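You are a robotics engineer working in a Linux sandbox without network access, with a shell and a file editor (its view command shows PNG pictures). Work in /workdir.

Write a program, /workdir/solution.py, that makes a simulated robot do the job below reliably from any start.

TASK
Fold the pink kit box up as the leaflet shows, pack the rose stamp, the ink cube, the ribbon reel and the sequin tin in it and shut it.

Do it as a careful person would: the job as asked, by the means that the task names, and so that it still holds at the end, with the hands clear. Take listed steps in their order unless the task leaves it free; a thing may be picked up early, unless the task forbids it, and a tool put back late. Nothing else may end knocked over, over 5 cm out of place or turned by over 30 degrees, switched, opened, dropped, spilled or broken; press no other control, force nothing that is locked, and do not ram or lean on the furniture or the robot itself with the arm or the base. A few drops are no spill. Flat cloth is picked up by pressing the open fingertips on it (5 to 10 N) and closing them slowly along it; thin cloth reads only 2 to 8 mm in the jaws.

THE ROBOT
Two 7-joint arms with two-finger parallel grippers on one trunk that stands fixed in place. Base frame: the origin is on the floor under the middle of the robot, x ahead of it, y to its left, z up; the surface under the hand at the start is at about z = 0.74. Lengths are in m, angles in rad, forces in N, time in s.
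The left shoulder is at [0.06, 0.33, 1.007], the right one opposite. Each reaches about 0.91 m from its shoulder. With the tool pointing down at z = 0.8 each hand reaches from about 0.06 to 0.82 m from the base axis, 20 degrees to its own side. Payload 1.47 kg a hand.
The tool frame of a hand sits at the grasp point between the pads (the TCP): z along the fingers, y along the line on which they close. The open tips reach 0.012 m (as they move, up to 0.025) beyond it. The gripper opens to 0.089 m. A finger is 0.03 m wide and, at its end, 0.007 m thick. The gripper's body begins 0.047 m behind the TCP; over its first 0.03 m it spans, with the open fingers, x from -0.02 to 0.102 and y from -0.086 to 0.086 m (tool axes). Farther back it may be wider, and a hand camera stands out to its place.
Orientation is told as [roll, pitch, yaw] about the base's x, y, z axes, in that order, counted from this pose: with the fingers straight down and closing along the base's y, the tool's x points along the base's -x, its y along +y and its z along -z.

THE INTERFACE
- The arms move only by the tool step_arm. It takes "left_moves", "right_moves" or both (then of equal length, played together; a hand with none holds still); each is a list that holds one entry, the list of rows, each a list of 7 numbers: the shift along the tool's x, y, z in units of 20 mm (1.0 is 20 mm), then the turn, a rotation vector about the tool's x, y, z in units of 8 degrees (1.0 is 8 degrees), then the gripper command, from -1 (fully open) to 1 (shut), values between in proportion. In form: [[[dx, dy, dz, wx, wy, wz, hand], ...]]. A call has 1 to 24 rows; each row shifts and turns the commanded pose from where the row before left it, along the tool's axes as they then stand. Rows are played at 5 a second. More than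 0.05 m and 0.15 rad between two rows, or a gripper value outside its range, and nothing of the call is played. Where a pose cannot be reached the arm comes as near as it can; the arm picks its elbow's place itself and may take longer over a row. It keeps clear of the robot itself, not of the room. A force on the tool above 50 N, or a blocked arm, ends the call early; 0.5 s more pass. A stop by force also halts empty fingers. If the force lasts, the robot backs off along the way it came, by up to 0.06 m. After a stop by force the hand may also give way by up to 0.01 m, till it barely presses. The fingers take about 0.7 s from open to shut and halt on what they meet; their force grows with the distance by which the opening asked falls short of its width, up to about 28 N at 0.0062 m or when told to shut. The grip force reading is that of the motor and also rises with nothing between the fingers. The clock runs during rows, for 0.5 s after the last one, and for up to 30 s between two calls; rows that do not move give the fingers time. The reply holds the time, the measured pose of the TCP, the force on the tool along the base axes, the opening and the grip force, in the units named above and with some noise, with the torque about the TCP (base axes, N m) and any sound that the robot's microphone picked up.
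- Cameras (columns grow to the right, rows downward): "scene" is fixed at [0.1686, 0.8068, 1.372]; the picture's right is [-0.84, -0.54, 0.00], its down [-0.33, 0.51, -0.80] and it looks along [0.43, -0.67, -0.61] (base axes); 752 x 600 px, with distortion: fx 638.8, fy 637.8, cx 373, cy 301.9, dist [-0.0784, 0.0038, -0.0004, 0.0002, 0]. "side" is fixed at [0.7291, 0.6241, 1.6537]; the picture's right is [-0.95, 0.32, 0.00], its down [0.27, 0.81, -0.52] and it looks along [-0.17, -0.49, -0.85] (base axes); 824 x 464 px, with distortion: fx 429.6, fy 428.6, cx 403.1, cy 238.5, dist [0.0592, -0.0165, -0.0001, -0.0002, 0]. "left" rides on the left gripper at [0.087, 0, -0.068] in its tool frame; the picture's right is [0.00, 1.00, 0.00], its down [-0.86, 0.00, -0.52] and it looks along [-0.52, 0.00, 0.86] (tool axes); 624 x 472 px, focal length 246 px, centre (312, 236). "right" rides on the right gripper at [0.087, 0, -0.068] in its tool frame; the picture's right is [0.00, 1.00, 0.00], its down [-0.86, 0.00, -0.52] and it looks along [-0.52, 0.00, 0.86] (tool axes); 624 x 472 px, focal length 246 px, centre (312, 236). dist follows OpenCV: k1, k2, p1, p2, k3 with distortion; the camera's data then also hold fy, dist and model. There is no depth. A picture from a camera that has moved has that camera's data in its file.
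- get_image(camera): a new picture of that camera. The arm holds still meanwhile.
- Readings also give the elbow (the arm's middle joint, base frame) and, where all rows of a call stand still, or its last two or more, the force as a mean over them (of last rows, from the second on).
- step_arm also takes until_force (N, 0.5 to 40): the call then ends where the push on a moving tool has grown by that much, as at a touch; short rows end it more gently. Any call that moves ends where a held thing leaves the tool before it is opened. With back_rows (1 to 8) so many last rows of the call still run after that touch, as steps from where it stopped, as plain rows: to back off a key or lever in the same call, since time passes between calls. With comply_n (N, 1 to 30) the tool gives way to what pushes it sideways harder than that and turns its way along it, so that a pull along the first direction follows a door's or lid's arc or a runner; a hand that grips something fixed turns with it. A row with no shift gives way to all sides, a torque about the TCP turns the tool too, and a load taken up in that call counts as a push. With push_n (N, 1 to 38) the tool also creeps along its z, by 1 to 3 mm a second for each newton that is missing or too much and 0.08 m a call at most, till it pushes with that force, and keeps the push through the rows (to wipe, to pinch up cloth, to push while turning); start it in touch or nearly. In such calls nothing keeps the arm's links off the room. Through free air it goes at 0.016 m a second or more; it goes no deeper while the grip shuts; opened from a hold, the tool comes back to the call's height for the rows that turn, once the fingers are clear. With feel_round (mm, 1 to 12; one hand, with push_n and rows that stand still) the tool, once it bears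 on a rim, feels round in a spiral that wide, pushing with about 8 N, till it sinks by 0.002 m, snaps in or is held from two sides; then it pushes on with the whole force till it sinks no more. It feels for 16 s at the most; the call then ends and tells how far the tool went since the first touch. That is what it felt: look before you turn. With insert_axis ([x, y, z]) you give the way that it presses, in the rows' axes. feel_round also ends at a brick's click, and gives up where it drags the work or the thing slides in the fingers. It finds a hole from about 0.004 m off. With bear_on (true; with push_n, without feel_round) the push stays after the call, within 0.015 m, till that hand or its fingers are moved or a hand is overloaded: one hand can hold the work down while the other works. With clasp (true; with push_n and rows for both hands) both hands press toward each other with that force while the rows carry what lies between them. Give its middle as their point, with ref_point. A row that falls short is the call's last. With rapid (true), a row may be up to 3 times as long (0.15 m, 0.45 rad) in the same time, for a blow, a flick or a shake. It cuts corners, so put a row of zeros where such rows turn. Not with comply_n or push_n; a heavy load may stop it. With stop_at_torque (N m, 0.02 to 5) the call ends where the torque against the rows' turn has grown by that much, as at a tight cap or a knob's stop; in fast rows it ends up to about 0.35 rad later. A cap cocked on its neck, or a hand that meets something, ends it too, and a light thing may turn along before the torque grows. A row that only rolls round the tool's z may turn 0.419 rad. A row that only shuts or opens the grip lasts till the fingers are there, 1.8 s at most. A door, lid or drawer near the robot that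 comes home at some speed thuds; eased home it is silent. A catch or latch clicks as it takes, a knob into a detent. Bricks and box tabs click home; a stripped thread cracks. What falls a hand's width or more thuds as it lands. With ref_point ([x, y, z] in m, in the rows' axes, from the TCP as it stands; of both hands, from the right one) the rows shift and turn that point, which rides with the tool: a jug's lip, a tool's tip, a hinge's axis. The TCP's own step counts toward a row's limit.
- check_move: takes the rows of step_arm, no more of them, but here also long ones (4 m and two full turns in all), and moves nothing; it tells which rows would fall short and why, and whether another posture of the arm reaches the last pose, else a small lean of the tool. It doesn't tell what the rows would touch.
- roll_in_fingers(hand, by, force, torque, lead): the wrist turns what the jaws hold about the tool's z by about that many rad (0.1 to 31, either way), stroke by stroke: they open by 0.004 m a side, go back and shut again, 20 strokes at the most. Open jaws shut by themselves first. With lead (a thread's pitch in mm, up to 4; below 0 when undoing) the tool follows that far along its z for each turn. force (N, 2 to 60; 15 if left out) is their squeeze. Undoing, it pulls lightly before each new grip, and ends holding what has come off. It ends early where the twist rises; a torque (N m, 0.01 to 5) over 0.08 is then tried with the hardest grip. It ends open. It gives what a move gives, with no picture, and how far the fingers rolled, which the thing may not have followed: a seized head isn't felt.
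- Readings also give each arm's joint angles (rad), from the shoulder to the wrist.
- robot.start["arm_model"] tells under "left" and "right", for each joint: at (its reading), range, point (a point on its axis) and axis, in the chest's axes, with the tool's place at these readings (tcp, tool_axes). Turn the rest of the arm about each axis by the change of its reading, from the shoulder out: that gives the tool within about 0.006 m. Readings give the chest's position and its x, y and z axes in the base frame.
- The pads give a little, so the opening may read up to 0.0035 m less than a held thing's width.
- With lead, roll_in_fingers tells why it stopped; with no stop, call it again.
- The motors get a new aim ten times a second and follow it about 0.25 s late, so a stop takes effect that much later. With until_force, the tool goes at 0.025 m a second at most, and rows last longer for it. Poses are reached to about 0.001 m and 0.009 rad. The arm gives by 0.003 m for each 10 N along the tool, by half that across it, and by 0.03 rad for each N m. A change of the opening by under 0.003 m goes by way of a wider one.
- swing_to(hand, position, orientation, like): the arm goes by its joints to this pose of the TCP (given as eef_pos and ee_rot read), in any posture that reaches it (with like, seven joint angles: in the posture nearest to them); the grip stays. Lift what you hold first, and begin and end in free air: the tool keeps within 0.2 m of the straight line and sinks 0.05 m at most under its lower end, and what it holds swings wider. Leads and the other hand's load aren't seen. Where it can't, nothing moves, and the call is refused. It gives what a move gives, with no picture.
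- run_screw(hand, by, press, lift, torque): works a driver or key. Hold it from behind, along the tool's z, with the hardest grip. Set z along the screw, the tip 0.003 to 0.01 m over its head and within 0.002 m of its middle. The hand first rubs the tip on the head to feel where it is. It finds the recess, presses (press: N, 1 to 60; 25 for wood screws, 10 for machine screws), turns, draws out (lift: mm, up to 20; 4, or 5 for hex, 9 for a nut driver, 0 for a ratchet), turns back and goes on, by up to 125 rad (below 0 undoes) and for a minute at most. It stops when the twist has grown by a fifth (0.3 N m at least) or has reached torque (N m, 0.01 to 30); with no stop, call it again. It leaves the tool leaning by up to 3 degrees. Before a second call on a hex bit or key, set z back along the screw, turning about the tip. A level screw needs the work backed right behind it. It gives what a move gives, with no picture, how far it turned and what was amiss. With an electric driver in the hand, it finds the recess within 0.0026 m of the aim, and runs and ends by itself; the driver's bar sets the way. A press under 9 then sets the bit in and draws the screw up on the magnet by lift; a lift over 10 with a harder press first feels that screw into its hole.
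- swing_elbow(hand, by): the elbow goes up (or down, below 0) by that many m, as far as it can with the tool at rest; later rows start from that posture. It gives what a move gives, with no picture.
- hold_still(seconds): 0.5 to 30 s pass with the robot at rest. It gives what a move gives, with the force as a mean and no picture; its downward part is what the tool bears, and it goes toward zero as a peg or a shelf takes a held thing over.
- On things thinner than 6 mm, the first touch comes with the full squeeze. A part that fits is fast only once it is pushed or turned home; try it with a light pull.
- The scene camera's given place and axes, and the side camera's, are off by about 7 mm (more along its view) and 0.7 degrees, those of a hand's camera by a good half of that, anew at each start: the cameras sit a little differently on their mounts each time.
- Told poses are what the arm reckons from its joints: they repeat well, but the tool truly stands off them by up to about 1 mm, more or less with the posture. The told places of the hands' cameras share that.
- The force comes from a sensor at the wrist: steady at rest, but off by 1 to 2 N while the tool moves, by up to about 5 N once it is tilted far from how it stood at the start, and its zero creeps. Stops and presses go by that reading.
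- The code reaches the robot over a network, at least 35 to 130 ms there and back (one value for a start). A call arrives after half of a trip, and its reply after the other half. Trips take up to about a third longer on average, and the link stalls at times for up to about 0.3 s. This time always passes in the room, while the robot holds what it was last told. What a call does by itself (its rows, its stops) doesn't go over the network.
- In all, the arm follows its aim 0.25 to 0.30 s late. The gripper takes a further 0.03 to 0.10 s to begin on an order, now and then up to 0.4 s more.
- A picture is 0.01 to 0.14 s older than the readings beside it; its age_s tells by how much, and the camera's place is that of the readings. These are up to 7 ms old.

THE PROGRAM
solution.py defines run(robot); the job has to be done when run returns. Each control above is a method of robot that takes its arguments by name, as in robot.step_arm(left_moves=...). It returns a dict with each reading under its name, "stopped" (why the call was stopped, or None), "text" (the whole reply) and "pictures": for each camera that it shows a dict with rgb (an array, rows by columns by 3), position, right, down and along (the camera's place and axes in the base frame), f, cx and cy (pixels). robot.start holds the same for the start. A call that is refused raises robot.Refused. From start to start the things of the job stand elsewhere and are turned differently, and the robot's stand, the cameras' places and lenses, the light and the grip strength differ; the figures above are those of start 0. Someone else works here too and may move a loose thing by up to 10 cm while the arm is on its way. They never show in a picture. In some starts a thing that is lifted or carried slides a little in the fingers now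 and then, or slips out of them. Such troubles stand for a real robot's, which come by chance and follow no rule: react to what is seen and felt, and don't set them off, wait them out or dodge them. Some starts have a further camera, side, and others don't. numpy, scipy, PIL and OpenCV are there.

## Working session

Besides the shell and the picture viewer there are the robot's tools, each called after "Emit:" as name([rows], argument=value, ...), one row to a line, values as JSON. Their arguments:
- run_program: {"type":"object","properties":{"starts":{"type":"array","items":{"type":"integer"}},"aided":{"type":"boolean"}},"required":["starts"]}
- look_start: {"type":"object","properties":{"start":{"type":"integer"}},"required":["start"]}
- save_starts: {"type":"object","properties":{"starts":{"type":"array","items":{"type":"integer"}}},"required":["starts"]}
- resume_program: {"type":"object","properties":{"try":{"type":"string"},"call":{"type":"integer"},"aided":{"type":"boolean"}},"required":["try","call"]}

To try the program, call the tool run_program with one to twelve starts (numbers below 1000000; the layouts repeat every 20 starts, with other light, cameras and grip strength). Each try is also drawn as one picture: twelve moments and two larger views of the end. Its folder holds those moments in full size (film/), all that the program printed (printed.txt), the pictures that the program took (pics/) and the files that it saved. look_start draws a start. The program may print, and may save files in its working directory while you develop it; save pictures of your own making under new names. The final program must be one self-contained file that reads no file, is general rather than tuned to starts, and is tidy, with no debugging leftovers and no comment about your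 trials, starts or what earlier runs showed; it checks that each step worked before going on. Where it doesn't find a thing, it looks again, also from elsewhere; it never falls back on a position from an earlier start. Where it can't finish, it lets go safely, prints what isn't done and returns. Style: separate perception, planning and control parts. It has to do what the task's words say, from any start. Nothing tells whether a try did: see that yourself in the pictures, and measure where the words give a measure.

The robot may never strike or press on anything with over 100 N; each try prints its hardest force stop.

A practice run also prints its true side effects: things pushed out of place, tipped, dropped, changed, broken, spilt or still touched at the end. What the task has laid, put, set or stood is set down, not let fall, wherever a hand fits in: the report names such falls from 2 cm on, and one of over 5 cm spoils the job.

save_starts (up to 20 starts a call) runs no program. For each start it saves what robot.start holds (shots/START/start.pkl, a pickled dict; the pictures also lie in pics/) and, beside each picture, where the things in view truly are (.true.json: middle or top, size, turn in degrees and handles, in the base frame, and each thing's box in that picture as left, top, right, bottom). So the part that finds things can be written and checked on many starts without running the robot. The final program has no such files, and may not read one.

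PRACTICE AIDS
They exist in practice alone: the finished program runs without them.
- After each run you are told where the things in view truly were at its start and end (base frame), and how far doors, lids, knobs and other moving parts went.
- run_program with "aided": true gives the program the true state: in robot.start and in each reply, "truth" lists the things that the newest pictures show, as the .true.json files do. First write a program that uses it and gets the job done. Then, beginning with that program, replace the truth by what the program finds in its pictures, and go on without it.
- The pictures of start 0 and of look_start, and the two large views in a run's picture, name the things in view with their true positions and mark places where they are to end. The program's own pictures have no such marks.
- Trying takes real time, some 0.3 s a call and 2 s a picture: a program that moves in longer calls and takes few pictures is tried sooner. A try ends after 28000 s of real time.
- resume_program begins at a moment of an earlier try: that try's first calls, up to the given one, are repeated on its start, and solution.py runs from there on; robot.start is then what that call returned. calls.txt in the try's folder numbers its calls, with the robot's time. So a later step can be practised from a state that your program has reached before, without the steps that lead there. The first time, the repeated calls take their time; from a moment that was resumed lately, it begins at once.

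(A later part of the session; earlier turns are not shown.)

```bash
cd /workdir && cat src/a_head.py src/b_model.py
```

```text
"""Fold the pink kit box, pack four things in it and shut it.

Lengths are in mm and angles in degrees, except at the robot's interface.
"""
import re
from collections import namedtuple
from contextlib import suppress
from functools import partial
from itertools import product

import cv2
import numpy as np
from scipy import ndimage, optimize, stats
from scipy.spatial import cKDTree
from scipy.spatial.transform import Rotation


class Trouble(Exception):
    """A step did not work."""


# =============================================================================
# Geometry
# =============================================================================

X, Y, Z = np.eye(3)


def vec(*values):
    return np.array(values, float)


def unit(v):
    return v / np.linalg.norm(v, axis=-1, keepdims=True)


def cos(angle):
    return np.cos(np.radians(angle))


def sin(angle):
    return np.sin(np.radians(angle))


def wrap(angle, period=360.0):
    return (angle + period / 2) % period - period / 2


def heading(v):
    return np.degrees(np.arctan2(v[1], v[0]))


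def turn(axis, angle):
    return cv2.Rodrigues(np.radians(angle) * np.asarray(axis, float))[0]


def grid(low, high, cell, z):
    """Points on a level, x down the rows and y along the columns."""
    x, y = np.meshgrid(np.arange(low[0], high[0], cell), np.arange(low[1], high[1], cell), indexing="ij")
    return np.dstack([x, y, np.full(x.shape, z)])


def distance_in_plan(points, others):
    """How far each point is from the nearest of the others, as seen from above."""
    return cKDTree(others[:, :2]).query(points[..., :2])[0]


def crossing(start, ways, low, high):
    """Where lines enter and leave a box with these corners, in lengths of their ways."""
    a, b = (low - start) / (ways + 1e-9), (high - start) / (ways + 1e-9)
    return np.minimum(a, b).max(axis=-1), np.maximum(a, b).min(axis=-1)


OPEN = 89.0
FINGER_HALF_WIDTH = 15.0
FINGER_END = 6.5

Pose = namedtuple("Pose", "tcp axes gap")


def tip_reach(gap):
    """How far the fingertips stand beyond the TCP; they ride on 55 mm links."""
    return np.sqrt(55.0 ** 2 - (gap / 2 - 9.0) ** 2) - 29.9


def hand_axes(camera, lean_x=0.0, lean_y=0.0):
    """Tool axes with the fingers down, the camera to one side and the wrist leant to +x, +y."""
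    upright = np.column_stack([camera, np.cross(-Z, camera), -Z])
    return turn(Y, lean_x) @ turn(X, -lean_y) @ upright


def tip_pose(point, axes, gap, offset=(0, 0, 0)):
    """The pose that puts the middle of the fingertips, plus offset, on point."""
    return Pose(np.asarray(point, float) - offset - axes[:, 2] * tip_reach(gap), axes, gap)


def tip_of(pose):
    return pose.tcp + pose.axes[:, 2] * tip_reach(pose.gap)


def shifted(pose, by):
    return pose._replace(tcp=pose.tcp + by)


ROW_TURN = 7.5  # degrees a row


def twist_between(a, b):
    return Rotation.from_matrix(a.axes.T @ b.axes).as_rotvec(degrees=True)


def between(a, b, count):
    """So many even steps from one pose to another."""
    twist = twist_between(a, b)
    return [Pose(a.tcp + t * (b.tcp - a.tcp), a.axes @ turn(twist, t), a.gap + t * (b.gap - a.gap))
            for t in np.arange(1, count + 1) / count]


def subdivide(start, poses, step):
    """The poses, with enough others between them for each to be one row from the last."""
    path = []
    for a, b in zip([start] + list(poses), poses):
        rows = max(np.linalg.norm(b.tcp - a.tcp) / step, np.linalg.norm(twist_between(a, b)) / ROW_TURN, 1)
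        path += between(a, b, np.ceil(rows))
    return path


SIDES = {"left": 1, "right": -1}


def shoulder(hand):
    return vec(60, 330 * SIDES[hand], 1007)


def spare_reach(hand, pose):
    """How much farther from its shoulder the wrist could be (base frame)."""
    to_flange = pose.tcp - 247 * pose.axes[:, 2] - shoulder(hand)
    along = to_flange @ pose.axes[:, 2]
    return 648 - np.hypot(along, np.sqrt(to_flange @ to_flange - along ** 2) - 76)


class Frame:
    """The box's frame: origin on the table under its floor, y to the lid, x away from the robot.

    The blank is symmetric, so with the lid on the robot's right the frame is a mirrored one.
    """

    def __init__(self, origin, yaw, lid_side):
        self.origin, self.yaw, self.lid_side = np.array(origin, float), yaw, lid_side
        self.axes = turn(Z, yaw) @ np.diag([1.0, lid_side, 1.0])

    def to_base(self, points):
        return np.asarray(points, float) @ self.axes.T + self.origin

    def to_local(self, points):
        return (np.asarray(points, float) - self.origin) @ self.axes

    def pose(self, pose):
        axes = self.axes @ pose.axes @ np.diag([1.0, self.lid_side, 1.0])
        return Pose(self.to_base(pose.tcp), axes, pose.gap)


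def is_at(frame, goal):
    ends = np.array([-60 * Y, 280 * Y])
    return (np.abs(goal.to_local(frame.to_base(ends)) - ends) < (8, 12, 1)).all()


def hand_boxes(gap):
    """The hand as boxes (low and high corner, tool axes): fingers, knuckles, body and, last, the camera."""
    pad, tip = gap / 2, tip_reach(gap)
    half = [((-15, pad, tip - 12), (15, pad + 7, tip)),
            ((-15, pad, tip - 30), (15, pad + 12, tip - 12)),
            ((-16, pad, tip - 42), (16, pad + 20, tip - 30)),
            ((-18, pad, tip - 52), (18, pad + 27, tip - 42)),
            ((-20, min(pad, 25), -80), (20, pad + 43, tip - 52))]
    other = [((lo[0], -hi[1], lo[2]), (hi[0], -lo[1], hi[2])) for lo, hi in half]
    body = [((-38, -52, -300), (38, 52, -47)), ((-58, -30, -125), (-38, 30, -80)), ((38, -25, -105), (116, 25, -55))]
    return np.array(half + other + body, float)


# =============================================================================
# The blank and the things to pack
# =============================================================================

CARD = 3.0
INSIDE_MIDDLE, INSIDE_HALF = vec(0, 1.5), 71.0  # the floor that stays free of wings and flap
ACROSS = {-1: "near", 1: "far"}
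ALONG = {-1: "front", 1: "back"}

Panel = namedtuple("Panel", "parent hinge out outline")


def cut_blank():
    """Each panel as it lies flat in the box's frame, with the crease that joins it to its parent."""
    panels = {}

    def add(name, parent, hinge, out, outline, both_halves=False):
        outline = np.array(outline, float)
        if both_halves:
            outline = np.vstack([outline, outline[::-1] * (-1, 1)])
        if cv2.contourArea(outline.astype(np.float32), oriented=True) < 0:
            outline = outline[::-1]
        panels[name] = Panel(parent, hinge + CARD / 2 * Z, out, outline)

    add("floor", None, 0 * Y, Y, [(84, -89), (84, 89)], True)
    add("front wall", "floor", -89 * Y, -Y, [(85.5, -89), (85.5, -140)], True)
    add("wall top", "front wall", -140 * Y, -Y, [(81, -140), (81, -147)], True)
    add("inner wall", "wall top", -147 * Y, -Y, [(81, -147), (79, -196)], True)
    add("back wall", "floor", 89 * Y, Y, [(84, 89), (84, 140)], True)
    add("lid", "back wall", 140 * Y, Y, [(80, 140), (80, 308)], True)
    add("flap", "lid", 308 * Y, Y, [(75, 308), (63, 351)], True)
    for x, across in ACROSS.items():
        add(f"{across} tab", "inner wall", -196 * Y, -Y, np.multiply([(30, -196), (63, -196), (62, -199), (31, -199)], (x, 1)))
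        add(f"{across} side", "floor", 84 * x * X, x * X, np.multiply([(84, -86), (136, -86), (136, 86), (84, 86)], (x, 1)))
        wing = [(80, 146), (95, 153), (106, 164), (115, 177), (122.5, 194), (122.5, 286), (80, 302)]
        add(f"{across} wing", "lid", 80 * x * X, x * X, np.multiply(wing, (x, 1)))
        for y, along in ALONG.items():
            ear = [(88, 86), (134, 86), (134, 125), (124, 145), (88, 145)]
            add(f"{across} {along} ear", f"{across} side", 86 * y * Y, y * Y, np.multiply(ear, (x, y)))
    return panels


PANELS = cut_blank()


class Shape:
    """The blank with its creases bent by the given angles."""

    def __init__(self, angles):
        self.angles = angles
        self.placing = {None: (np.eye(3), 0 * Z)}
        for name, panel in PANELS.items():
            axes, shift = self.placing[panel.parent]
            bend = turn(np.cross(panel.out, Z), angles.get(name, 0.0))
            self.placing[name] = (axes @ bend, shift + axes @ (panel.hinge - bend @ panel.hinge))

    def bent(self, angles):
        return Shape({**self.angles, **angles})

    def place(self, name, flat, depth=CARD / 2):
        axes, shift = self.placing[name]
        return flat @ axes[:, :2].T + depth * axes[:, 2] + shift

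    def surface(self, spacing):
        """Points spread over all panels."""
        return np.vstack([self.place(name, fill(panel.outline, spacing)) for name, panel in PANELS.items()])

    def first_hit(self, eye, points):
        """At what fraction of the way from the eye to each point the line of sight meets card."""
        first = np.full(len(points), np.inf)
        for name, panel in PANELS.items():
            axes, shift = self.placing[name]
            start, ways = (eye - shift) @ axes, (points - eye) @ axes
            share = (CARD * (start[2] > CARD / 2) - start[2]) / (ways[:, 2] + 1e-9)
            offsets = (start[:2] + share[:, None] * ways[:, :2])[:, None] - panel.outline
            inward = (np.roll(panel.outline, -1, axis=0) - panel.outline)[:, ::-1] * (-1, 1)
            met = (share > 0) & ((offsets * inward).sum(axis=2) >= 0).all(axis=1)
            first[met] = np.minimum(first, share)[met]
        return first

    def edges(self, names, eye, spacing):
        """Points on the rims of the panels' faces toward the eye, with the ways along and off the rim."""
        parts = []
        for name in names:
            axes, shift = self.placing[name]
            points, along = rim_of(PANELS[name].outline, spacing, 3)
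            face = CARD * ((eye - shift) @ axes[:, 2] > CARD / 2)
            parts.append([self.place(name, points, face), along @ axes[:, :2].T, (along[:, ::-1] * (1, -1)) @ axes[:, :2].T])
        return np.concatenate(parts, axis=1)


def rim_of(outline, spacing, margin):
    """Points along an outline that keep a margin from its corners, and its direction at each."""
    points, along = [], []
    for a, b in zip(outline, np.roll(outline, -1, axis=0)):
        length = np.linalg.norm(b - a)
        for distance in np.linspace(margin, length - margin, max(0, int((length - 2 * margin) // spacing) + 1)):
            points.append(a + distance * (b - a) / length)
            along.append((b - a) / length)
    return np.array(points), np.array(along)


def fill(outline, spacing):
    """Points on and within a convex outline."""
    rim = rim_of(outline, spacing, 0)[0]
    middle = rim.mean(axis=0)
    rings = np.arange(1, 0.01, -spacing / np.abs(rim - middle).max())
    return np.vstack([(middle + ring * (rim - middle))[::round(1 / ring)] for ring in rings])


# rings: the look of a thing's top from its middle outward, as outer radius, red and blue over green, and brightness (logs).
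# green: the radii between which its green parts tell its turn, and their angle to its length.
# gloss: how far glare may wash its colours out. limit: how unlike that look it may be. corner: its place in the box.
Kind = namedtuple("Kind", "size symmetry rings green gloss limit corner")
KINDS = {
    "rose stamp": Kind(vec(56, 44, 22), 2, [(10.5, 0.32, 0.07, 0), (20, 0.17, -0.28, 0.05)], (11, 18, 0), 0.0, 0.10, (33, -27)),
    "ink cube": Kind(vec(34, 34, 21), 4, [(9, -0.40, -0.24, 0), (18, -0.48, -0.29, -0.1)], (15, 24, 45), 0.5, 0.14, (-39, 36)),
    "ribbon reel": Kind(vec(50, 50, 20), 0, [(18, 0.28, 0.47, 0), (24.5, 0.04, 0.04, 0.6)], None, 0.5, 0.14, (-39, -24)),
    "sequin tin": Kind(vec(41, 41, 22), 0, [(17.5, 0.09, -0.42, 0), (20.5, 0.08, -0.14, -0.1)], None, 1.0, 0.14, (36, 33)),
}
```

```bash
cd /workdir && cat src/c1_view.py src/c2_scene.py
```

```text
# =============================================================================
# Perception: pictures
# =============================================================================

CARD_COLOUR = np.exp([0.30, 0.0, 0.06])
PINK = np.float32([0.63, -1.0, 0.37])  # reads zero on grey and on wood
GREEN = np.float32([-1.0, 0.7, 0.7])  # reads near zero on pink and on wood
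IS_CARD = 0.11  # pink over brightness


def white_balance(picture):
    """Gains that give the card, the largest pink thing in sight, its own colour."""
    pixels = cv2.blur(picture["rgb"].astype(np.float32) + 1, (5, 5)).reshape(-1, 3)
    red, green, blue = pixels.T
    card = pixels[(red * blue > 1.3 * green ** 2) & (red > 1.1 * blue) & (red > 60) & (red < 250)]
    if len(card) < 300:
        return np.ones(3)
    return CARD_COLOUR / np.median(card / card[:, 1:2], axis=0)


class View:
    """A picture with its camera's place. mount corrects that: a shift and a turn in the camera's axes."""

    BLOCK = 4  # pixels

    def __init__(self, camera, picture, gains, mount, hands):
        self.mount = mount
        self.told_eye = 1000 * np.asarray(picture["position"], float)
        self.told_axes = np.column_stack([picture[name] for name in ("right", "down", "along")])
        self.focal = vec(picture["f"], picture.get("fy", picture["f"]))
        self.centre = vec(picture["cx"], picture["cy"]) - 0.5
        self.radial = np.asarray(picture.get("dist", (0, 0)))[:2]
        self.rgb = cv2.GaussianBlur((picture["rgb"] * gains).astype(np.float32) + 1, (0, 0), 0.7)
        self.clear = self._blocks_clear_of(hands, camera)

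    def _blocks_clear_of(self, hands, camera):
        blocks = grid((1.5, 1.5), self.rgb.shape[1::-1], self.BLOCK, 1.0)
        rays = (blocks - [*self.centre, 0]) / [*self.focal, 1] @ self.told_axes.T
        clear = np.ones(rays.shape[:2], bool)
        for hand, pose in hands.items():
            for low, high in hand_boxes(pose.gap)[:-1 if hand == camera else None]:
                enter, leave = crossing((self.eye - pose.tcp) @ pose.axes, rays @ pose.axes, low - 4, high + 4)
                clear &= enter.clip(0) > leave
        return np.pad(clear[1:-1, 1:-1], 1)

    @property
    def eye(self):
        return self.told_eye + self.told_axes @ self.mount[:3]

    def project(self, points):
        local = (points - self.eye) @ (self.told_axes @ turn(self.mount[3:], 1.0))
        flat = np.where(local[..., 2:] > 1, local[..., :2], 9.0) / np.maximum(local[..., 2:], 1)
        square = np.minimum((flat ** 2).sum(axis=-1, keepdims=True), 1.5)
        return flat * (1 + self.radial[0] * square + self.radial[1] * square ** 2) * self.focal + self.centre

    def colours(self, pixels):
        return cv2.remap(self.rgb, pixels.astype(np.float32), None, cv2.INTER_LINEAR, borderMode=cv2.BORDER_REPLICATE)

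    def shows(self, pixels):
        """Which pixels lie in the picture with neither hand in the way."""
        blocks = (pixels // self.BLOCK).clip(0, vec(*self.clear.shape) - 1).astype(int)
        return self.clear[blocks[..., 0], blocks[..., 1]]

    def from_above(self, points):
        """The colours at a grid of points, and which of them are really seen."""
        pixels = self.project(points)
        return self.colours(pixels), self.shows(pixels)


def pinkness(colours):
    return colours @ PINK / (colours.mean(axis=-1) + 5)


def tint(colours):
    """Red over green, blue over green and brightness, as logarithms."""
    red, green, blue = np.moveaxis(np.log(colours + 8), -1, 0)
    return np.stack([red - green, blue - green, green], axis=-1)


def is_wood(colours):
    return (np.abs(tint(colours)[..., 1] + 0.28) < 0.16) & (np.abs(pinkness(colours)) < 0.06)


# =============================================================================
# Perception: the box
# =============================================================================

WORKSPACE = vec(100, -760), vec(1060, 760)


def search_box(views, shape, table):
    """The frame, to some mm, in which most of the shape falls on pink."""
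    cell, reach = 6.0, 64
    points = shape.surface(12)
    levels = np.round(points[:, 2] / 20) * 20
    votes = {}
    for level in np.unique(levels):
        seen = [view.from_above(grid(*WORKSPACE, cell, table + max(level, CARD))) for view in views]
        vote = sum(np.where(pinkness(colours) > IS_CARD, 1.0, -1.0) * shown for colours, shown in seen)
        votes[level] = np.pad(vote / np.maximum(sum(shown for _, shown in seen), 1), reach).astype(np.float32)
    best = []
    for yaw in np.arange(-180.0, 180.0, 2.5):
        cells = np.round(points @ turn(Z, yaw).T / cell).astype(int)[:, :2] + reach
        score = 0
        for level, vote in votes.items():
            stencil = np.zeros((2 * reach + 1,) * 2, np.float32)
            np.add.at(stencil, tuple(cells[levels == level].T), 1)
            score = score + cv2.matchTemplate(vote, stencil, cv2.TM_CCORR)
        best.append((score.max(), yaw, np.unravel_index(score.argmax(), score.shape)))
    _, yaw, at = max(best)
    return Frame([*(WORKSPACE[0] + cell * np.array(at)), table], wrap(yaw, 180), 1 if -90 <= yaw < 90 else -1)


def visible_edges(view, frame, shape, names, spacing):
    """The panels' edge points in sight: where, their pixels, the picture's way off the card, and if card lies there too."""
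    eye = frame.to_local(view.eye)
    points, along, off = shape.edges(names, eye, spacing)
    pixels, ahead, beside = (view.project(frame.to_base(p)) for p in (points, points + along, points + off))
    normals = unit((ahead - pixels)[:, ::-1] * (1, -1) + 1e-9)
    scale = ((beside - pixels) * normals).sum(axis=1, keepdims=True)
    normals, scale = normals * np.sign(scale), np.abs(scale).clip(0.01)
    seen = (scale[:, 0] > 0.15) & view.shows(pixels) & (shape.first_hit(eye, points - off) > 0.99)
    on_card = np.isfinite(np.minimum(*(shape.first_hit(eye, points + off * step / scale) for step in (1.5, 4))))
    return points[seen], pixels[seen], normals[seen], on_card[seen]


def pink_profiles(view, pixels, normals, steps):
    colours = view.colours(pixels[:, None] + steps[:, None] * normals[:, None])
    return colours @ PINK, pinkness(colours)


def match_outline(view, frame, shape, firm, reach):
    """Pair outline points that lie on the table or on firm panels with the nearby pixels where the pink ends."""
    parts = []
    for names, highest in (([name for name in PANELS if name not in firm], 2 * CARD), (["floor", *firm], np.inf)):
        points, pixels, normals, on_card = visible_edges(view, frame, shape, names, 6)
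        parts.append(np.hstack([points, pixels, normals])[~on_card & (points[:, 2] < highest)])
    points, pixels, normals = np.hsplit(np.vstack(parts), [3, 5])
    if not len(points):
        return points, pixels, normals, 0
    steps = np.arange(-reach - 3, reach + 3.1, 0.5)
    pink, share = pink_profiles(view, pixels, normals, steps)
    inside, outside, fall = pink[:, :-12], pink[:, 12:], pink[:, 4:-8] - pink[:, 8:-4]
    ends = (share[:, :-12] > IS_CARD) & (outside < 0.5 * inside)
    peak = (fall * ends).argmax(axis=1)[:, None]
    weights = (fall - 0.5 * np.take_along_axis(fall, peak, 1)).clip(1e-6) * (np.abs(np.arange(fall.shape[1]) - peak) < 6)
    found = pixels + normals * (weights @ steps[6:-6] / weights.sum(axis=1))[:, None]
    good = ends.any(axis=1)
    return points[good], found[good], normals[good], len(points)


MOUNT_DOUBT = vec(4, 4, 5, 0.4, 0.4, 0.4)


def fit_box(views, frame, shape, firm=(), mounts=()):
    """Refine the frame, and the given camera mounts, on the outline.

    Also returns the share of the outline that fits, and whether that part fixes the frame in both directions.
    """
    told = np.ravel(mounts)

    def moved(change):
        for mount, values in zip(mounts, change[3:].reshape(-1, 6)):
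            mount[:] = values
        return Frame(frame.origin + change[:3] * (X + Y), frame.yaw + change[2], frame.lid_side)

    def misses(change):
        trial = moved(change)
        return np.concatenate([((view.project(trial.to_base(points)) - found) * normals).sum(axis=1)
                               for view, (points, found, normals, _) in zip(views, matches)])

    def costs(change):
        miss = misses(change)
        doubt = np.r_[10, 10, 3, np.tile(MOUNT_DOUBT / 3, len(mounts))]
        return np.r_[miss / (1 + (miss / tolerance) ** 2) ** 0.4, change / doubt]

    change = np.r_[0, 0, 0, told]
    for reach, tolerance in ((16, 5), (8, 2), (5, 1), (4, 0.7)):
        matches = [match_outline(view, moved(change), shape, firm, reach) for view in views]
        change = optimize.least_squares(costs, change).x
    miss = misses(change)
    ways = unit(np.transpose([misses(change + step) - miss for step in np.eye(len(change))[:2]]) + 1e-9)[np.abs(miss) < 3.0]
    return moved(change), len(ways) / max(sum(match[3] for match in matches), 40), np.linalg.eigvalsh(ways.T @ ways)[0] > 3


def edge_support(views, frame, shape, names):
    """How clearly the pink falls off along the panels' edges, away from the first one's crease, from 0 to 1."""
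    total, count = 0.0, 8
    (axes, shift), panel = shape.placing[names[0]], PANELS[names[0]]
    for view in views:
        points, pixels, normals, _ = visible_edges(view, frame, shape, names, 5)
        moving = ((points - shift) @ axes - panel.hinge) @ panel.out > 1
        if moving.any():
            pink, share = pink_profiles(view, pixels[moving], normals[moving], vec(-2.5, -1.0, 1.0))
            fall = (pink[:, 1] - pink[:, 2]) / pink.max(axis=1).clip(1)
            total += (fall.clip(0, 1) * (share[:, 0] > IS_CARD)).sum()
            count += moving.sum()
    return total / count


def lid_gap(view, frame):
    """How far card shows above the front wall, in a picture taken level with its top."""
    x, z = np.meshgrid(np.arange(-50, 51, 5), np.arange(54, 100))
    colours = view.colours(view.project(frame.to_base(np.dstack([x, np.full(x.shape, -80), z]))))
    return (np.median(pinkness(colours), axis=1) > IS_CARD).sum()


# =============================================================================
# Perception: the table and the things on it
# =============================================================================

Spot = namedtuple("Spot", "place yaw")  # of a thing: the middle of its underside and the heading of its length


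def body_of(name, spot):
    """Points over a thing's top and round its sides."""
    kind = KINDS[name]
    angles = np.arange(0, 360, 15)[:, None]
    rays = X * cos(angles) + Y * sin(angles)
    rim = rays / np.abs(rays).max(axis=1, keepdims=True) if kind.symmetry else rays
    points = np.vstack([rim / 2 + Z, rim / 2 + Z / 2, rim[::2] / 4 + Z]) * kind.size
    return points @ turn(Z, spot.yaw).T + spot.place


def roundness(tints, offsets, band, cell):
    """For each point of a grid, how well the edges within a band round it run in circles, up to 1."""
    down, right = np.gradient(cv2.GaussianBlur(tints, (0, 0), 1 / cell), cell, axis=(0, 1))
    edges = ((down + 1j * right) ** 2).sum(axis=-1)
    edges /= np.abs(edges) + 0.006 ** 2
    circles = band * np.exp(2j * np.angle(offsets)) / band.sum()
    return sum(cv2.filter2D(part(edges).astype(np.float32), -1, part(circles).astype(np.float32)) for part in (np.real, np.imag))


def unlikeness(view, kind, points, cell):
    """For each point of a grid, how unlike a thing's top its surroundings are."""
    weights = vec(1, 1, 0.5)
    colours, shown = view.from_above(points)
    tints = tint(colours) * weights
    layers = np.dstack([tints, (tints ** 2).sum(axis=-1) - 3 * shown]).astype(np.float32)
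    reach = int(kind.rings[-1][0] / cell) + 2
    offsets = cell * grid((-reach, -reach), (reach + 1, reach + 1), 1, 0) @ (1, 1j, 0)
    discs = [np.clip((ring[0] - np.abs(offsets)) / cell + 0.5, 0, 1) for ring in kind.rings]
    bands = np.diff(discs, axis=0, prepend=0)
    means = np.array([cv2.filter2D(layers, -1, band / band.sum(), borderType=cv2.BORDER_CONSTANT) for band in bands])
    spread = (means[..., 3] + 3 - (means[..., :3] ** 2).sum(axis=-1)).mean(axis=0)
    mismatch = np.inf
    for glare in np.arange(0, kind.gloss + 0.01, 0.25):
        errors = means[..., :3] - (1 - glare) * weights * np.array(kind.rings)[:, None, None, 1:]
        errors -= errors.mean(axis=0) * Z
        mismatch = np.minimum(mismatch, (errors ** 2).sum(axis=-1).mean(axis=0) + (0.04 * glare) ** 2)
    if not kind.symmetry:
        mismatch += (0.3 * (1 - roundness(tints, offsets, bands[-1], cell))) ** 2
    return np.sqrt(mismatch + 0.1 * spread)


def best_match(view, kind, points, cell):
    scores = unlikeness(view, kind, points, cell)
    return points.reshape(-1, 3)[scores.argmin()], scores.min()


def turn_of(view, kind, top):
    """The heading of a thing's length, from where the green on its top lies."""
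    inner, outer, offset = kind.green
    around = grid((-outer, -outer), (outer + 0.1, outer + 0.1), 0.5, 0.0)
    green = (view.from_above(top + around)[0] @ GREEN).clip(0)
    around = around @ (1, 1j, 0)
    ring = (np.abs(around) > inner) & (np.abs(around) < outer)
    phase = np.angle(np.sum(green * ring * np.exp(1j * kind.symmetry * np.angle(around))), deg=True)
    return phase / kind.symmetry - offset


def find_thing(views, kind, low, high, level, leniency=1.3):
    """The spot within these bounds where the thing stands on this level, or None."""
    points = grid(low, high, 2.0, level + kind.size[2])
    top, mismatch, view = min(((*best_match(view, kind, points, 2.0), view) for view in views), key=lambda m: m[1])
    if mismatch > leniency * kind.limit:
        return None
    top, _ = best_match(view, kind, grid(top - 34, top + 34, 0.5, top[2]), 0.5)
    return Spot(top - kind.size[2] * Z, turn_of(view, kind, top) if kind.symmetry else 0.0)


def find_table_edge(views, height):
    """A frame on the table's near edge, with y along it."""
    points, found = grid((120, -500), (680, 500), 2.0, height), []
    for view in views:
        colours, shown = view.from_above(points)
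        wood = is_wood(colours) & shown
        floor = ~wood & shown & (pinkness(colours) < IS_CARD)
        before = ndimage.minimum_filter1d(floor, 11, axis=0, origin=5)
        after = ndimage.minimum_filter1d(wood, 7, axis=0, origin=-3)
        found.append(points[1:][before[:-1] & after[1:]])
    found = np.vstack(found)
    if len(found) < 40:
        raise Trouble("the table's edge is not in sight")
    line = stats.siegelslopes(found[:, 0] - 1, found[:, 1])
    return Frame([line.intercept, 0, height], -np.degrees(np.arctan(line.slope)), 1)


class Table:
    """The table's edge and ends, its bare places, and the tall and the low objects that are no part of the job."""

    CELL = 4.0

    def __init__(self, views, height, card, things):
        self.frame = find_table_edge(views, height)
        points = grid(*WORKSPACE, self.CELL, height)
        seen = [view.from_above(points) for view in views]
        bare = np.any([is_wood(colours) & shown for colours, shown in seen], axis=0)
        to_things = distance_in_plan(points, things)
        bare |= (distance_in_plan(points, card) < 10) | (to_things < 45)
        on_top = self.frame.to_local(points)[..., 0] > 12
        foreign = ndimage.binary_opening(np.any([shown for _, shown in seen], axis=0) & on_top & ~bare)
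        labels = ndimage.label(foreign)[0]
        large = np.bincount(labels.ravel())[labels] * self.CELL ** 2 > 100 ** 2
        rim = foreign & ~ndimage.binary_erosion(foreign, np.ones((3, 3))) & (np.indices(foreign.shape).sum(axis=0) % 2 == 0)
        self.tall = np.vstack([points[rim & large] + z * Z for z in range(10, 280, 30)])
        self.low = np.vstack([points[rim & ~large & (to_things > 90)] + z * Z for z in (10, 35, 60)])
        along = points[0, (bare & on_top).sum(axis=0) * self.CELL > 100, 1]
        self.ends = {hand: (side * along).max() for hand, side in SIDES.items()}
        room = self.CELL * ndimage.distance_transform_edt(ndimage.binary_closing(bare) & on_top)
        self.roomy = points[::2, ::2][room[::2, ::2] > 70]


GAUGES = {"front wall": (range(0, 71, 2), ["inner wall"]),
          "back wall": (range(0, 71), ["lid", "near wing", "far wing"])}


class Scene:
    """What is known of the box, the things and the table."""

    def __init__(self):
        self.frame, self.table = None, None
        self.shape, self.firm = Shape({}), ()
        self.things = {}

    @property
    def height(self):
        return self.frame.origin[2]

    def angle(self, panel):
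        return self.shape.angles.get(panel, 0.0)

    def expect(self, angles):
        self.shape = self.shape.bent(angles)

    def follow_box(self, views, start=None):
        """Tells whether the box's outline fits nearby, and updates its frame where the pictures fix that."""
        frame, share, fixed = fit_box(views, start or self.frame, self.shape, self.firm)
        fits = share > 0.7 and frame.lid_side == self.frame.lid_side
        if fits and fixed:
            self.frame = frame
        return fits and is_at(frame, self.frame)

    def track_box(self, views):
        """The same, looking all over if the box is not where it was."""
        return self.follow_box(views) or self.follow_box(views, search_box(views, self.shape, self.height))

    def measure(self, views, panel):
        """Update a panel's angle to the one at which its edges, and those of panels that ride on it, show best."""
        angles, riders = GAUGES.get(panel, (range(-16, 121, 2), []))
        support = [edge_support(views, self.frame, self.shape.bent({panel: angle}), [panel, *riders]) for angle in angles]
        self.expect({panel: float(angles[np.argmax(ndimage.gaussian_filter1d(support, 1))])})
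        return self.angle(panel)

    def spot(self, views, name, within=None):
        """Update a thing's spot, looking within so many mm of the last one or all over; tells whether it was seen."""
        kind = KINDS[name]
        if within:
            found = find_thing(views, kind, self.things[name].place - within, self.things[name].place + within, self.height)
        else:
            found = find_thing(views, kind, *WORKSPACE, self.height, leniency=1.0)
        if found and np.abs(self.frame.to_local(found.place)).max() < 80:
            found = find_thing(views, kind, found.place - 40, found.place + 40, self.height + CARD) or found
        if found:
            self.things[name] = found
        return found is not None

    def fits_inside(self, name, spot, margin=0.0):
        corners = self.frame.to_local(body_of(name, spot))[:, :2]
        return np.abs(corners - INSIDE_MIDDLE).max() < INSIDE_HALF - margin

    def obstacles(self, but=None):
        """Points on everything low that stands up from the table."""
        card = self.shape.surface(8)
        things = [body_of(name, spot) for name, spot in self.things.items() if name != but]
        return np.vstack([self.frame.to_base(card[card[:, 2] > 3 * CARD]), *things, self.table.low])
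```

```bash
cd /workdir && cat src/c3_plan.py
```

```text
# =============================================================================
# Planning: ways through the room, grasps and places (base frame)
# =============================================================================

def roll_of(hand, pose):
    """How far the wrist has turned the camera from the arm's own heading."""
    return wrap(heading(pose.axes[:, 0]) - heading(pose.tcp - shoulder(hand)))


def reachable(hand, pose):
    return abs(roll_of(hand, pose)) < 145 and min(spare_reach(hand, shifted(pose, z * Z)) for z in (0, 80)) > 8


def clearance(pose, points):
    """About how far the hand is from the nearest of the points, up to 30 mm."""
    local = (points - pose.tcp) @ pose.axes
    local = local[np.abs(local[:, :2]).max(axis=1) < 150, None]
    low, high = hand_boxes(pose.gap).swapaxes(0, 1)
    return np.maximum(low - local, local - high).max(axis=-1).min(initial=30)


def lift_needed(pose, points, margin, load=()):
    """How far the hand and its load must rise to be above all the points by the margin."""
    local = (points[np.abs(points - pose.tcp)[:, :2].max(axis=1) < 170] - pose.tcp) @ pose.axes
    low, high = np.array([*hand_boxes(pose.gap), *load]).swapaxes(0, 1)
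    enter, leave = crossing(local[:, None], -Z @ pose.axes, low - margin, high + margin)
    return leave[enter < leave].max(initial=0)


def elbow_shifted(model, joints, by):
    """About the joint angles that shift the elbow by so many mm along y and leave the tool where it is."""
    axes, shift, screws = np.eye(3), 0 * Z, []
    for angle, axis, point in zip(np.degrees(joints - model["at"]), model["axis"], 1000 * np.array(model["point"])):
        screws.append((axes @ axis, axes @ point + shift))
        axes, shift = axes @ turn(axis, angle), shift + axes @ (point - turn(axis, angle) @ point)
    ways, points = np.swapaxes(screws, 0, 1)
    idle = np.linalg.svd(np.hstack([ways, np.cross(points, ways)]).T)[2][-1]
    speed = idle[:3] @ np.cross(ways[:3], points[3] - points[:3]) @ Y
    return joints + idle * np.clip(by / speed, -0.8, 0.8)


def elbow_up(hand, pose):
    """About the joint angles that reach an upright pose with the elbow on top."""
    side, wrist = SIDES[hand], pose.tcp - 250 * pose.axes[:, 2] - shoulder(hand)
    inward = -side * heading(wrist)
    roll = wrap(inward + side * heading(pose.axes[:, 0]))
    stretch = (np.linalg.norm(wrist[:2]) - 400) / 200
    return vec(np.radians(inward), 0.1 + 0.6 * stretch, 0, 2.1 - 0.8 * stretch, 0, 1.0, np.radians(roll))


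def lookout(edge, hand, y=320, z=230, camera=90):
    """A pose over the hand's own half of the table."""
    side = SIDES[hand]
    return edge.pose(tip_pose([100, side * y, z], hand_axes(turn(Z, side * camera) @ X), OPEN))


def wrist_turn(hand, start, end):
    """Poses, a row apart, that turn the hand from one attitude to another the way round that its wrist allows."""
    middle = between(start, end, 2)[0]
    rolls = [roll_of(hand, start), roll_of(hand, end)]
    if np.ptp(rolls) > 150:
        middle = middle._replace(axes=hand_axes(turn(Z, heading(middle.tcp - shoulder(hand)) + np.mean(rolls)) @ X))
    return subdivide(start, [middle, end], np.inf)


def plan_route(scene, hand, start, end, cruise, held=None):
    """Poses from straight over start to straight over end. A held thing goes round what is high, so as to stay low."""
    points, load = (scene.obstacles(but=held.name), [held.load]) if held else (scene.obstacles(), [])
    turning = wrist_turn(hand, start, end)

    def route(vias, turn_first):
        corners = np.array([start.tcp, *map(scene.frame.to_base, vias), end.tcp]) * (X + Y)
        lengths = np.r_[0, np.cumsum(np.linalg.norm(np.diff(corners, axis=0), axis=1))]
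        more = int(lengths[-1] / 22)
        poses = [start] + (turning + [end] * more if turn_first else [start] * more + turning)
        heights = np.linspace(tip_of(start)[2], tip_of(end)[2], len(poses)).clip(scene.height + cruise)
        places = np.transpose([np.interp(np.linspace(0, lengths[-1], len(poses)), lengths, c) for c in corners.T])
        poses = [pose._replace(tcp=place + (z + pose.tcp[2] - tip_of(pose)[2]) * Z) for pose, place, z in zip(poses, places, heights)]
        lifts = ndimage.maximum_filter1d([lift_needed(pose, points, 13, load) for pose in poses], 3)
        return [shifted(pose, lift * Z) for pose, lift in zip(poses, lifts)]

    def crowding(path):
        return sum(max(0, 10 - clearance(pose, scene.table.tall)) + max(0, 5 - spare_reach(hand, pose)) for pose in path)

    def cost(path):
        return crowding(path) + sum(1 + bool(held) * (tip_of(pose)[2] - scene.height) ** 2 / 1000 for pose in path)

    straight = route([], True)
    if not held and not crowding(straight):
        return straight
    (ax, ay, _), (bx, by, _) = scene.frame.to_local([start.tcp, end.tcp])
    ways = [[], [(ax, by, 0)], [(bx, ay, 0)]] + [[(x, ay, 0), (x, by, 0)] for x in (150, 175)]
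    return min((route(vias, first) for vias in ways for first in (True, False)), key=cost)


class Grasp:
    """A way to hold a thing: the hand's pose, with the pads on it, while it stands at a spot."""

    SLACK = 22.0

    def __init__(self, name, hand, pose, spot):
        self.name, self.hand, self.pose, self.spot, self.width = name, hand, pose, spot, pose.gap
        body = body_of(name, spot)
        local = (np.vstack([body, body - KINDS[name].size * Z / 2]) - pose.tcp) @ pose.axes
        self.load = local.min(axis=0), local.max(axis=0)

    def at(self, spot, gap):
        """The hand's pose while the thing stands at another spot."""
        spin = turn(Z, spot.yaw - self.spot.yaw)
        return Pose(spot.place + spin @ (self.pose.tcp - self.spot.place), spin @ self.pose.axes, gap)


def plan_grasp(scene, name):
    """The grasp within reach that is most upright and has room for the hand."""
    kind, spot = KINDS[name], scene.things[name]
    hand = "left" if spot.place[1] > 0 else "right"
    points = np.vstack([scene.obstacles(but=name), scene.table.tall])
    options = []
    for angle, tilt in product(range(0, 360, 90 if kind.symmetry else 15), range(-40, 41, 5)):
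        axes = turn(Z, spot.yaw + angle) @ hand_axes(X, tilt)
        pose = tip_pose(spot.place + (5 + FINGER_HALF_WIDTH * abs(sin(tilt))) * Z, axes, kind.size[0 if angle % 180 else 1])
        if reachable(hand, pose):
            room = clearance(pose._replace(gap=pose.gap + Grasp.SLACK), points)
            options.append((abs(tilt) + 0.04 * abs(heading(axes[:, 0])) + 0.5 * pose.gap + 3 * max(0, 14 - room), room, pose))
    if not options or (best := min(options, key=lambda option: option[0]))[1] < -3:
        raise Trouble(f"the hand cannot get at the {name}")
    return Grasp(name, hand, best[2], spot)


def plan_slot(scene, grasp, within):
    """The free spot in the box, within so many mm of the thing's own corner, where the hand can set it down; or None."""
    kind, frame, points = KINDS[grasp.name], scene.frame, scene.obstacles(but=grasp.name)
    square = frame.yaw + (0 if kind.symmetry else grasp.spot.yaw - heading(grasp.pose.axes[:, 0]))
    places = grid((-48, -48), (49, 49), 3.0, CARD).reshape(-1, 3)
    distances = np.linalg.norm(places[:, :2] - kind.corner, axis=1)
    options = []
    for yaw in square + np.arange(0, 360, 360 / (kind.symmetry or 4)):
        pose = grasp.at(Spot(frame.to_base([*kind.corner, CARD]), yaw), grasp.width)
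        if reachable(grasp.hand, pose):
            toward_other_arm = max(0, SIDES[grasp.hand] * pose.axes[1, 2])
            awkward = 0.06 * abs(roll_of(grasp.hand, pose)) + 30 * toward_other_arm
            options += [(distance + awkward, Spot(frame.to_base(place), yaw))
                        for place, distance in zip(places, distances) if distance < within]
    for margin, (_, spot) in product((5, 2), sorted(options, key=lambda option: option[0])):
        if scene.fits_inside(grasp.name, spot, 4) and not lift_needed(grasp.at(spot, grasp.width), points, margin, [grasp.load]):
            return spot
    return None


def plan_aside(scene, grasp, zone):
    """The nearest roomy spot on the table, off the zone, that an upright hand reaches."""
    points = np.vstack([scene.obstacles(but=grasp.name), scene.table.tall])
    places = scene.table.roomy
    places = places[(distance_in_plan(places, zone) > 35 + KINDS[grasp.name].size[0] * 0.7) & (distance_in_plan(places, points) > 60)]
    for place, spin in product(places[np.argsort(np.linalg.norm(places - grasp.spot.place, axis=1))], (0, 60, -60)):
        spot = Spot(place, grasp.spot.yaw + spin)
        pose, upright = grasp.at(spot, OPEN), Pose(place + 15 * X, hand_axes(X), OPEN)
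        if reachable(grasp.hand, pose) and reachable(grasp.hand, upright) and clearance(pose, points) > 10:
            return spot
    raise Trouble(f"there is no free place for the {grasp.name}")


# =============================================================================
# Planning: bringing the blank to the table's edge, where its near panels overhang
# =============================================================================

FROM_EDGE = 95.0
WORK_ZONE = np.array([(-136, -200), (-40, -255), (40, -255), (180, -165), (180, 165), (130, 300), (65, 360), (-136, 360)], float)


def shove_frames(frame, goal, count):
    """The blank's frames on its way to the goal, as it turns about its middle."""
    middle, frames = 80 * Y, []
    for t in np.linspace(0, 1, count):
        step = Frame(0 * Z, frame.yaw + t * (goal.yaw - frame.yaw), frame.lid_side)
        step.origin = (1 - t) * frame.to_base(middle) + t * goal.to_base(middle) - step.to_base(middle)
        frames.append(step)
    return frames


def room_needed(frame, goal):
    """Points on the table that the blank passes over or the hands need for folding it."""
    flat = Shape({})
    swept = [step.to_base(flat.surface(15)) for step in shove_frames(frame, goal, 10)]
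    return np.vstack([*swept, goal.to_base(flat.place("floor", fill(WORK_ZONE, 12)))])


def in_the_way(scene, zone):
    return [name for name, spot in scene.things.items() if distance_in_plan(body_of(name, spot), zone).min() < 22]


def plan_work_place(scene):
    """The place at the table's edge, between the arms, that is nearest and has the fewest things in the way."""
    edge, frame = scene.table.frame, scene.frame
    goals = [Frame(edge.to_base([FROM_EDGE, -y * frame.lid_side, 0]), edge.yaw, frame.lid_side) for y in range(10, 81, 10)]
    return min(goals, key=lambda goal: (len(in_the_way(scene, room_needed(frame, goal))), np.linalg.norm(goal.origin - frame.origin)))


def plan_shove(scene, hands, goal):
    """For each hand the path of its shut fingers, in that notch of the blank's end which takes the push."""
    frames = shove_frames(scene.frame, goal, 20)
    points = grid((-110, -160), (111, 321), 43.5, 0.0).reshape(-1, 3)
    sliding = unit((frames[10].to_base(points) - frames[9].to_base(points)) @ frames[10].axes)
    (across, along, _), moment = sliding.mean(axis=0), np.cross(points, sliding).mean(axis=0)[2]

    def weaker_push(sides):
        pushes = np.linalg.solve([[1, 1], [155, -300]], [across, moment - along * 85 * sides[0 if along > 0 else 1]])
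        return min(-pushes * sides)

    def in_notch(end, side, lean, off=0.0):
        axes = hand_axes(end * Y, -lean)
        face = -side * FINGER_END * axes[:, 1] * np.sign(axes[0, 1])
        face[2] = -abs(face[2])
        return tip_pose([(80.5 + off) * side, (313 if end > 0 else -160) + off * end, 0.6], axes, 0, face)

    def strain(end, side, lean):
        pose = frames[0].pose(in_notch(end, side, lean, 7))
        short = max(0, 12 - spare_reach(hands[end], shifted(pose, 60 * Z)))
        return lean + 20 * short + max(0, 5 - clearance(pose, scene.table.tall))

    paths = {}
    for end, side in zip((-1, 1), max(product((1, -1), repeat=2), key=weaker_push)):
        pose = partial(in_notch, end, side, min(range(0, 41, 4), key=partial(strain, end, side)))
        paths[hands[end]] = ([frames[0].pose(pose(off)) for off in (7, 3)] + [step.pose(pose()) for step in frames]
                             + [goal.pose(pose(off)) for off in (0, 0, 7)])
    return paths


# =============================================================================
# Planning: the strokes that fold the card (box frame)
#
# An end is -1 for the hand at the front wall and 1 for the hand at the lid.
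# Card springs back by nearly half, so each crease is bent well past its angle.
# =============================================================================

Hold = namedtuple("Hold", "x y gap lean force")
Station = namedtuple("Station", "end hold x y camera")  # the working hand, the other's hold, and where to look from
Fold = namedtuple("Fold", "station catch_at push_at bend seconds enough")

FOLDS = {
    "far side": Fold(Station(-1, Hold(-25, 65, OPEN, 18, 32), 50, -110, -Y), -10, -62, 158, 20, 80),
    "near side": Fold(Station(-1, Hold(10, 65, 55, 18, 30), -50, -110, -Y), None, -62, 154, 20, 80),
    "far wing": Fold(Station(1, Hold(-25, 162, OPEN, 22, 32), 45, 320, Y), 232, 276, 158, 15, 87),
    "near wing": Fold(Station(1, Hold(5, 162, 50, 22, 30), -45, 320, Y), None, 276, 158, 15, 87),
    "flap": Fold(Station(1, Hold(0, 175, 60, 25, 32), 0, 340, X), 0, 0, 114, 0, 42),
}
BACK_EARS = Station(1, Hold(0, -150, OPEN, 10, 25), 0, 90, Y)
FRONT_EARS = Station(-1, Hold(0, 55, 60, 22, 32), 0, -110, -Y)
FRONT = FRONT_EARS._replace(y=-150, camera=X)
BACK = Station(1, Hold(0, -56, 50, 20, 20), 0, 340, X)


def hold_pose(station, height):
    hold, end = station.hold, -station.end
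    axes = hand_axes(end * Y, 0, end * hold.lean)
    return tip_pose([hold.x, hold.y, height], axes, hold.gap, 13 * axes[:, 0])


def look_pose(station, height=110):
    return tip_pose([station.x, station.y, height], hand_axes(station.camera), OPEN)


class Stroke:
    """Poses that lay the lower edge of one open finger's pad against a panel as it turns about its crease."""

    def __init__(self, name, along, camera):
        panel = PANELS[name]
        self.out = panel.out
        self.crease = panel.hinge * (X + Y) + along * np.abs(np.cross(panel.out, Z))
        self.length = ((panel.outline - panel.hinge[:2]) @ panel.out[:2]).max()
        self.axes = hand_axes(camera, *(4 * panel.out[:2]))

    def at(self, angle, beyond, lift=0.0, gap=OPEN):
        pad = self.axes[:, 1] * np.sign(self.axes[:, 1] @ self.out) * gap / 2
        point = self.crease + (self.length + beyond) * (self.out * cos(angle) + Z * sin(angle)) + lift * Z
        return tip_pose(point, self.axes, gap, pad)

    def prise(self, level):
        """Press the pad on the flat panel's cut edge and take it up by friction, so far that it stays off the table."""
        return [shifted(self.at(a, 0, level - (a == 0)), -11 * (self.out * cos(a - 15) + 0.4 * Z * max(0, sin(a - 15))))
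                for a in (0, 0, 10, 20, 30, 38)]

    def let_down(self):
        return [self.at(a, 12) for a in (24, 18, 11, 5)]

    def scoop(self, level):
        """Slide the fingertip under the edge and start it upward."""
        return [self.at(0, 6, level), self.at(0, -9, level)] + [self.at(a, -9, min(level, 0) * (1 - a / 45)) for a in (10, 20, 30)]

    def behind(self, angle, beyond):
        """Behind the rising panel, the jaws narrowing to keep off the hand that holds."""
        return self.at(angle, beyond, gap=np.interp(angle, [45, 100], [OPEN, 45]))

    def push_over(self, start, bend):
        return [self.behind(a, -9) for a in np.linspace(start, bend, 12)]

    def let_back(self, bend):
        return [self.behind(bend - back, beyond) for back, beyond in ((20, -9), (40, -2), (56, 12))]


def ear_stroke(end, side):
    """The poses before, for and after pushing an ear in; the other finger backs its side wall."""
    out, inward = end * Y, -side * X

    def at(angle, radius=46):
        gap = radius * sin(max(angle, 90)) + np.interp(angle, [120, 158], [14, 3])
        point = vec(84 * side, 101 * end, 10) + radius * (out * cos(angle) + inward * sin(angle))
        return tip_pose(point - inward * gap / 2, hand_axes(out), gap)

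    return shifted(at(0), -38 * inward), [at(a) for a in np.linspace(0, 158, 12)], [at(a) for a in (135, 110, 85, 60)]


def rising(end, angle):
    """The way along a panel that has turned up by this angle at one end of the floor."""
    return vec(0, end * cos(angle), sin(angle))


def behind_front(wall, slope, out=26, gap=45):
    """The outer pad's lower edge behind the inner wall, which stands at this slope on the front wall at its angle."""
    axes = hand_axes(X, 0, -np.clip(90 - slope, 0, 30))
    point = PANELS["front wall"].hinge + 58 * rising(-1, wall) + out * rising(-1, slope) + CARD / 2 * rising(-1, slope - 90)
    return tip_pose(point, axes, gap, axes[:, 1] * gap / 2)


FRONT_UP = [(0, 45, 38, 60), (15, 50, 30), (40, 68), (65, 88), (92, 112)]
FRONT_BACK = [(65, 80), (42, 58), (42, 58, 75)]


def rolling(wall, top, inner, lean, lag, out, off=3.5):
    """One finger behind the front wall and the other's tip on the inner wall, for these three crease angles."""
    axes, slope = hand_axes(X, 0, -lean), wall + top + inner
    point = 51 * rising(-1, wall) + 7 * rising(-1, wall + top) + out * rising(-1, slope) + off * rising(-1, slope - 90)
    closing, normal = -axes[:, 1], rising(-1, wall - lag + 90)
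    gap = np.clip((point @ normal + 2.5) / (closing @ normal) - FINGER_END / 2, 0, OPEN)
    return tip_pose(PANELS["front wall"].hinge + point, axes, gap, closing * (gap + FINGER_END) / 2)


# While the wall presses the ears down, the fingertip slides toward the crease: pushed inward, the wall would clamp the sides.
ROLL = [rolling(*state) for state in [
    (38, 0, 7, 45, 0, 70, 30), (38, 0, 7, 45, 0, 28, 14), (70, 6, 14, 45, 3, 28), (92, 14, 16, 45, 5, 30), (90, 40, 18, 45, 5, 32),
    (88, 62, 18, 45, 4, 30), (86, 82, 18, 45, 2, 26), (86, 98, 20, 40, 0, 22), (90, 100, 30, 30, -2, 24), (90, 97, 45, 15, -3, 30),
    (90, 97, 52, 0, -3, 36)]]
ROLL_AGAIN = [shifted(ROLL[5], -65 * Y), *ROLL[5:]]  # for a wall that has sprung back or still stands


def sweeping(slant, out):
    """The outer pad on the wall's top edge and the inner fingertip low on the inner wall, which hangs at this slant."""
    axes = hand_axes(X, 0, 12)
    closing, point = -axes[:, 1], 10 * Y + out * rising(1, slant - 90)
    gap = point @ closing
    return tip_pose(vec(0, -90.5, 52.5) + point, axes, gap, closing * gap / 2)


SLANTS = (-10, -14, -18)
ASTRIDE_FRONT = sweeping(16, 38)._replace(gap=48)
OVER_FRONT = tip_pose([0, -84, 64], hand_axes(X), 0)


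def on_flap(wall, flap, gap=0, out=20):
    """The jaws round the lid's flap, for this angle of the back wall; the flap straightens as the wall rises."""
    slope = wall + np.interp(wall, [0, 90], [flap, 22])
    point = PANELS["back wall"].hinge + 219.3 * rising(1, wall) + out * rising(1, slope)
    return tip_pose(point, turn(X, slope - 90) @ hand_axes(X, -20), gap)


def on_lid(wall, lid, out, lean, gap=OPEN, off=0):
    """One fingertip on the lid's outside; with the jaws open, the other is behind the back wall."""
    axes, slope = hand_axes(X, 0, lean), wall + lid
    point = PANELS["back wall"].hinge + 51 * rising(1, wall) + out * rising(1, slope) + (CARD / 2 + off) * rising(1, slope - 90)
    return tip_pose(point, axes, gap, axes[:, 1] * (gap + FINGER_END) / 2)


def lid_ajar(angle):
    return on_lid(88, 92 - angle, 91, angle + 9.5)


BEHIND_LID = (37, 0, 215, 20, 0, 45)
LID_OVER = [(37, 0, 170, 35, 0, 40), (37, 0, 152, 35, 0, 10), (55, 3, 150, 38, 0, 3), (75, 12, 140, 42, 0), (88, 18, 125, 45, 40),
            (89, 35, 100, 38), (89, 48, 86, 34), (89, 60, 86, 31), (88, 70, 86, 29.5), (88, 70, 91, 29.5)]


def at_front(y, z, lean=10):
    """The shut fingers of the front hand, with the edge that faces the box at this place."""
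    axes = hand_axes(-Y, 0, -lean)
    return tip_pose([0, y, z], axes, 0, -FINGER_HALF_WIDTH * axes[:, 0])


LEVEL_WITH_LID = at_front(-170, 40, 35)._replace(gap=OPEN)


def tuck_stroke():
    """Turn the flap of the lid, which stands ajar, down and in over the front wall."""
    return [at_front(-64 - 43 * cos(a), 110 - 43 * sin(a) - np.interp(a, [20, 90], [13, 4])) for a in (20, 35, 50, 65, 78, 90)]
```

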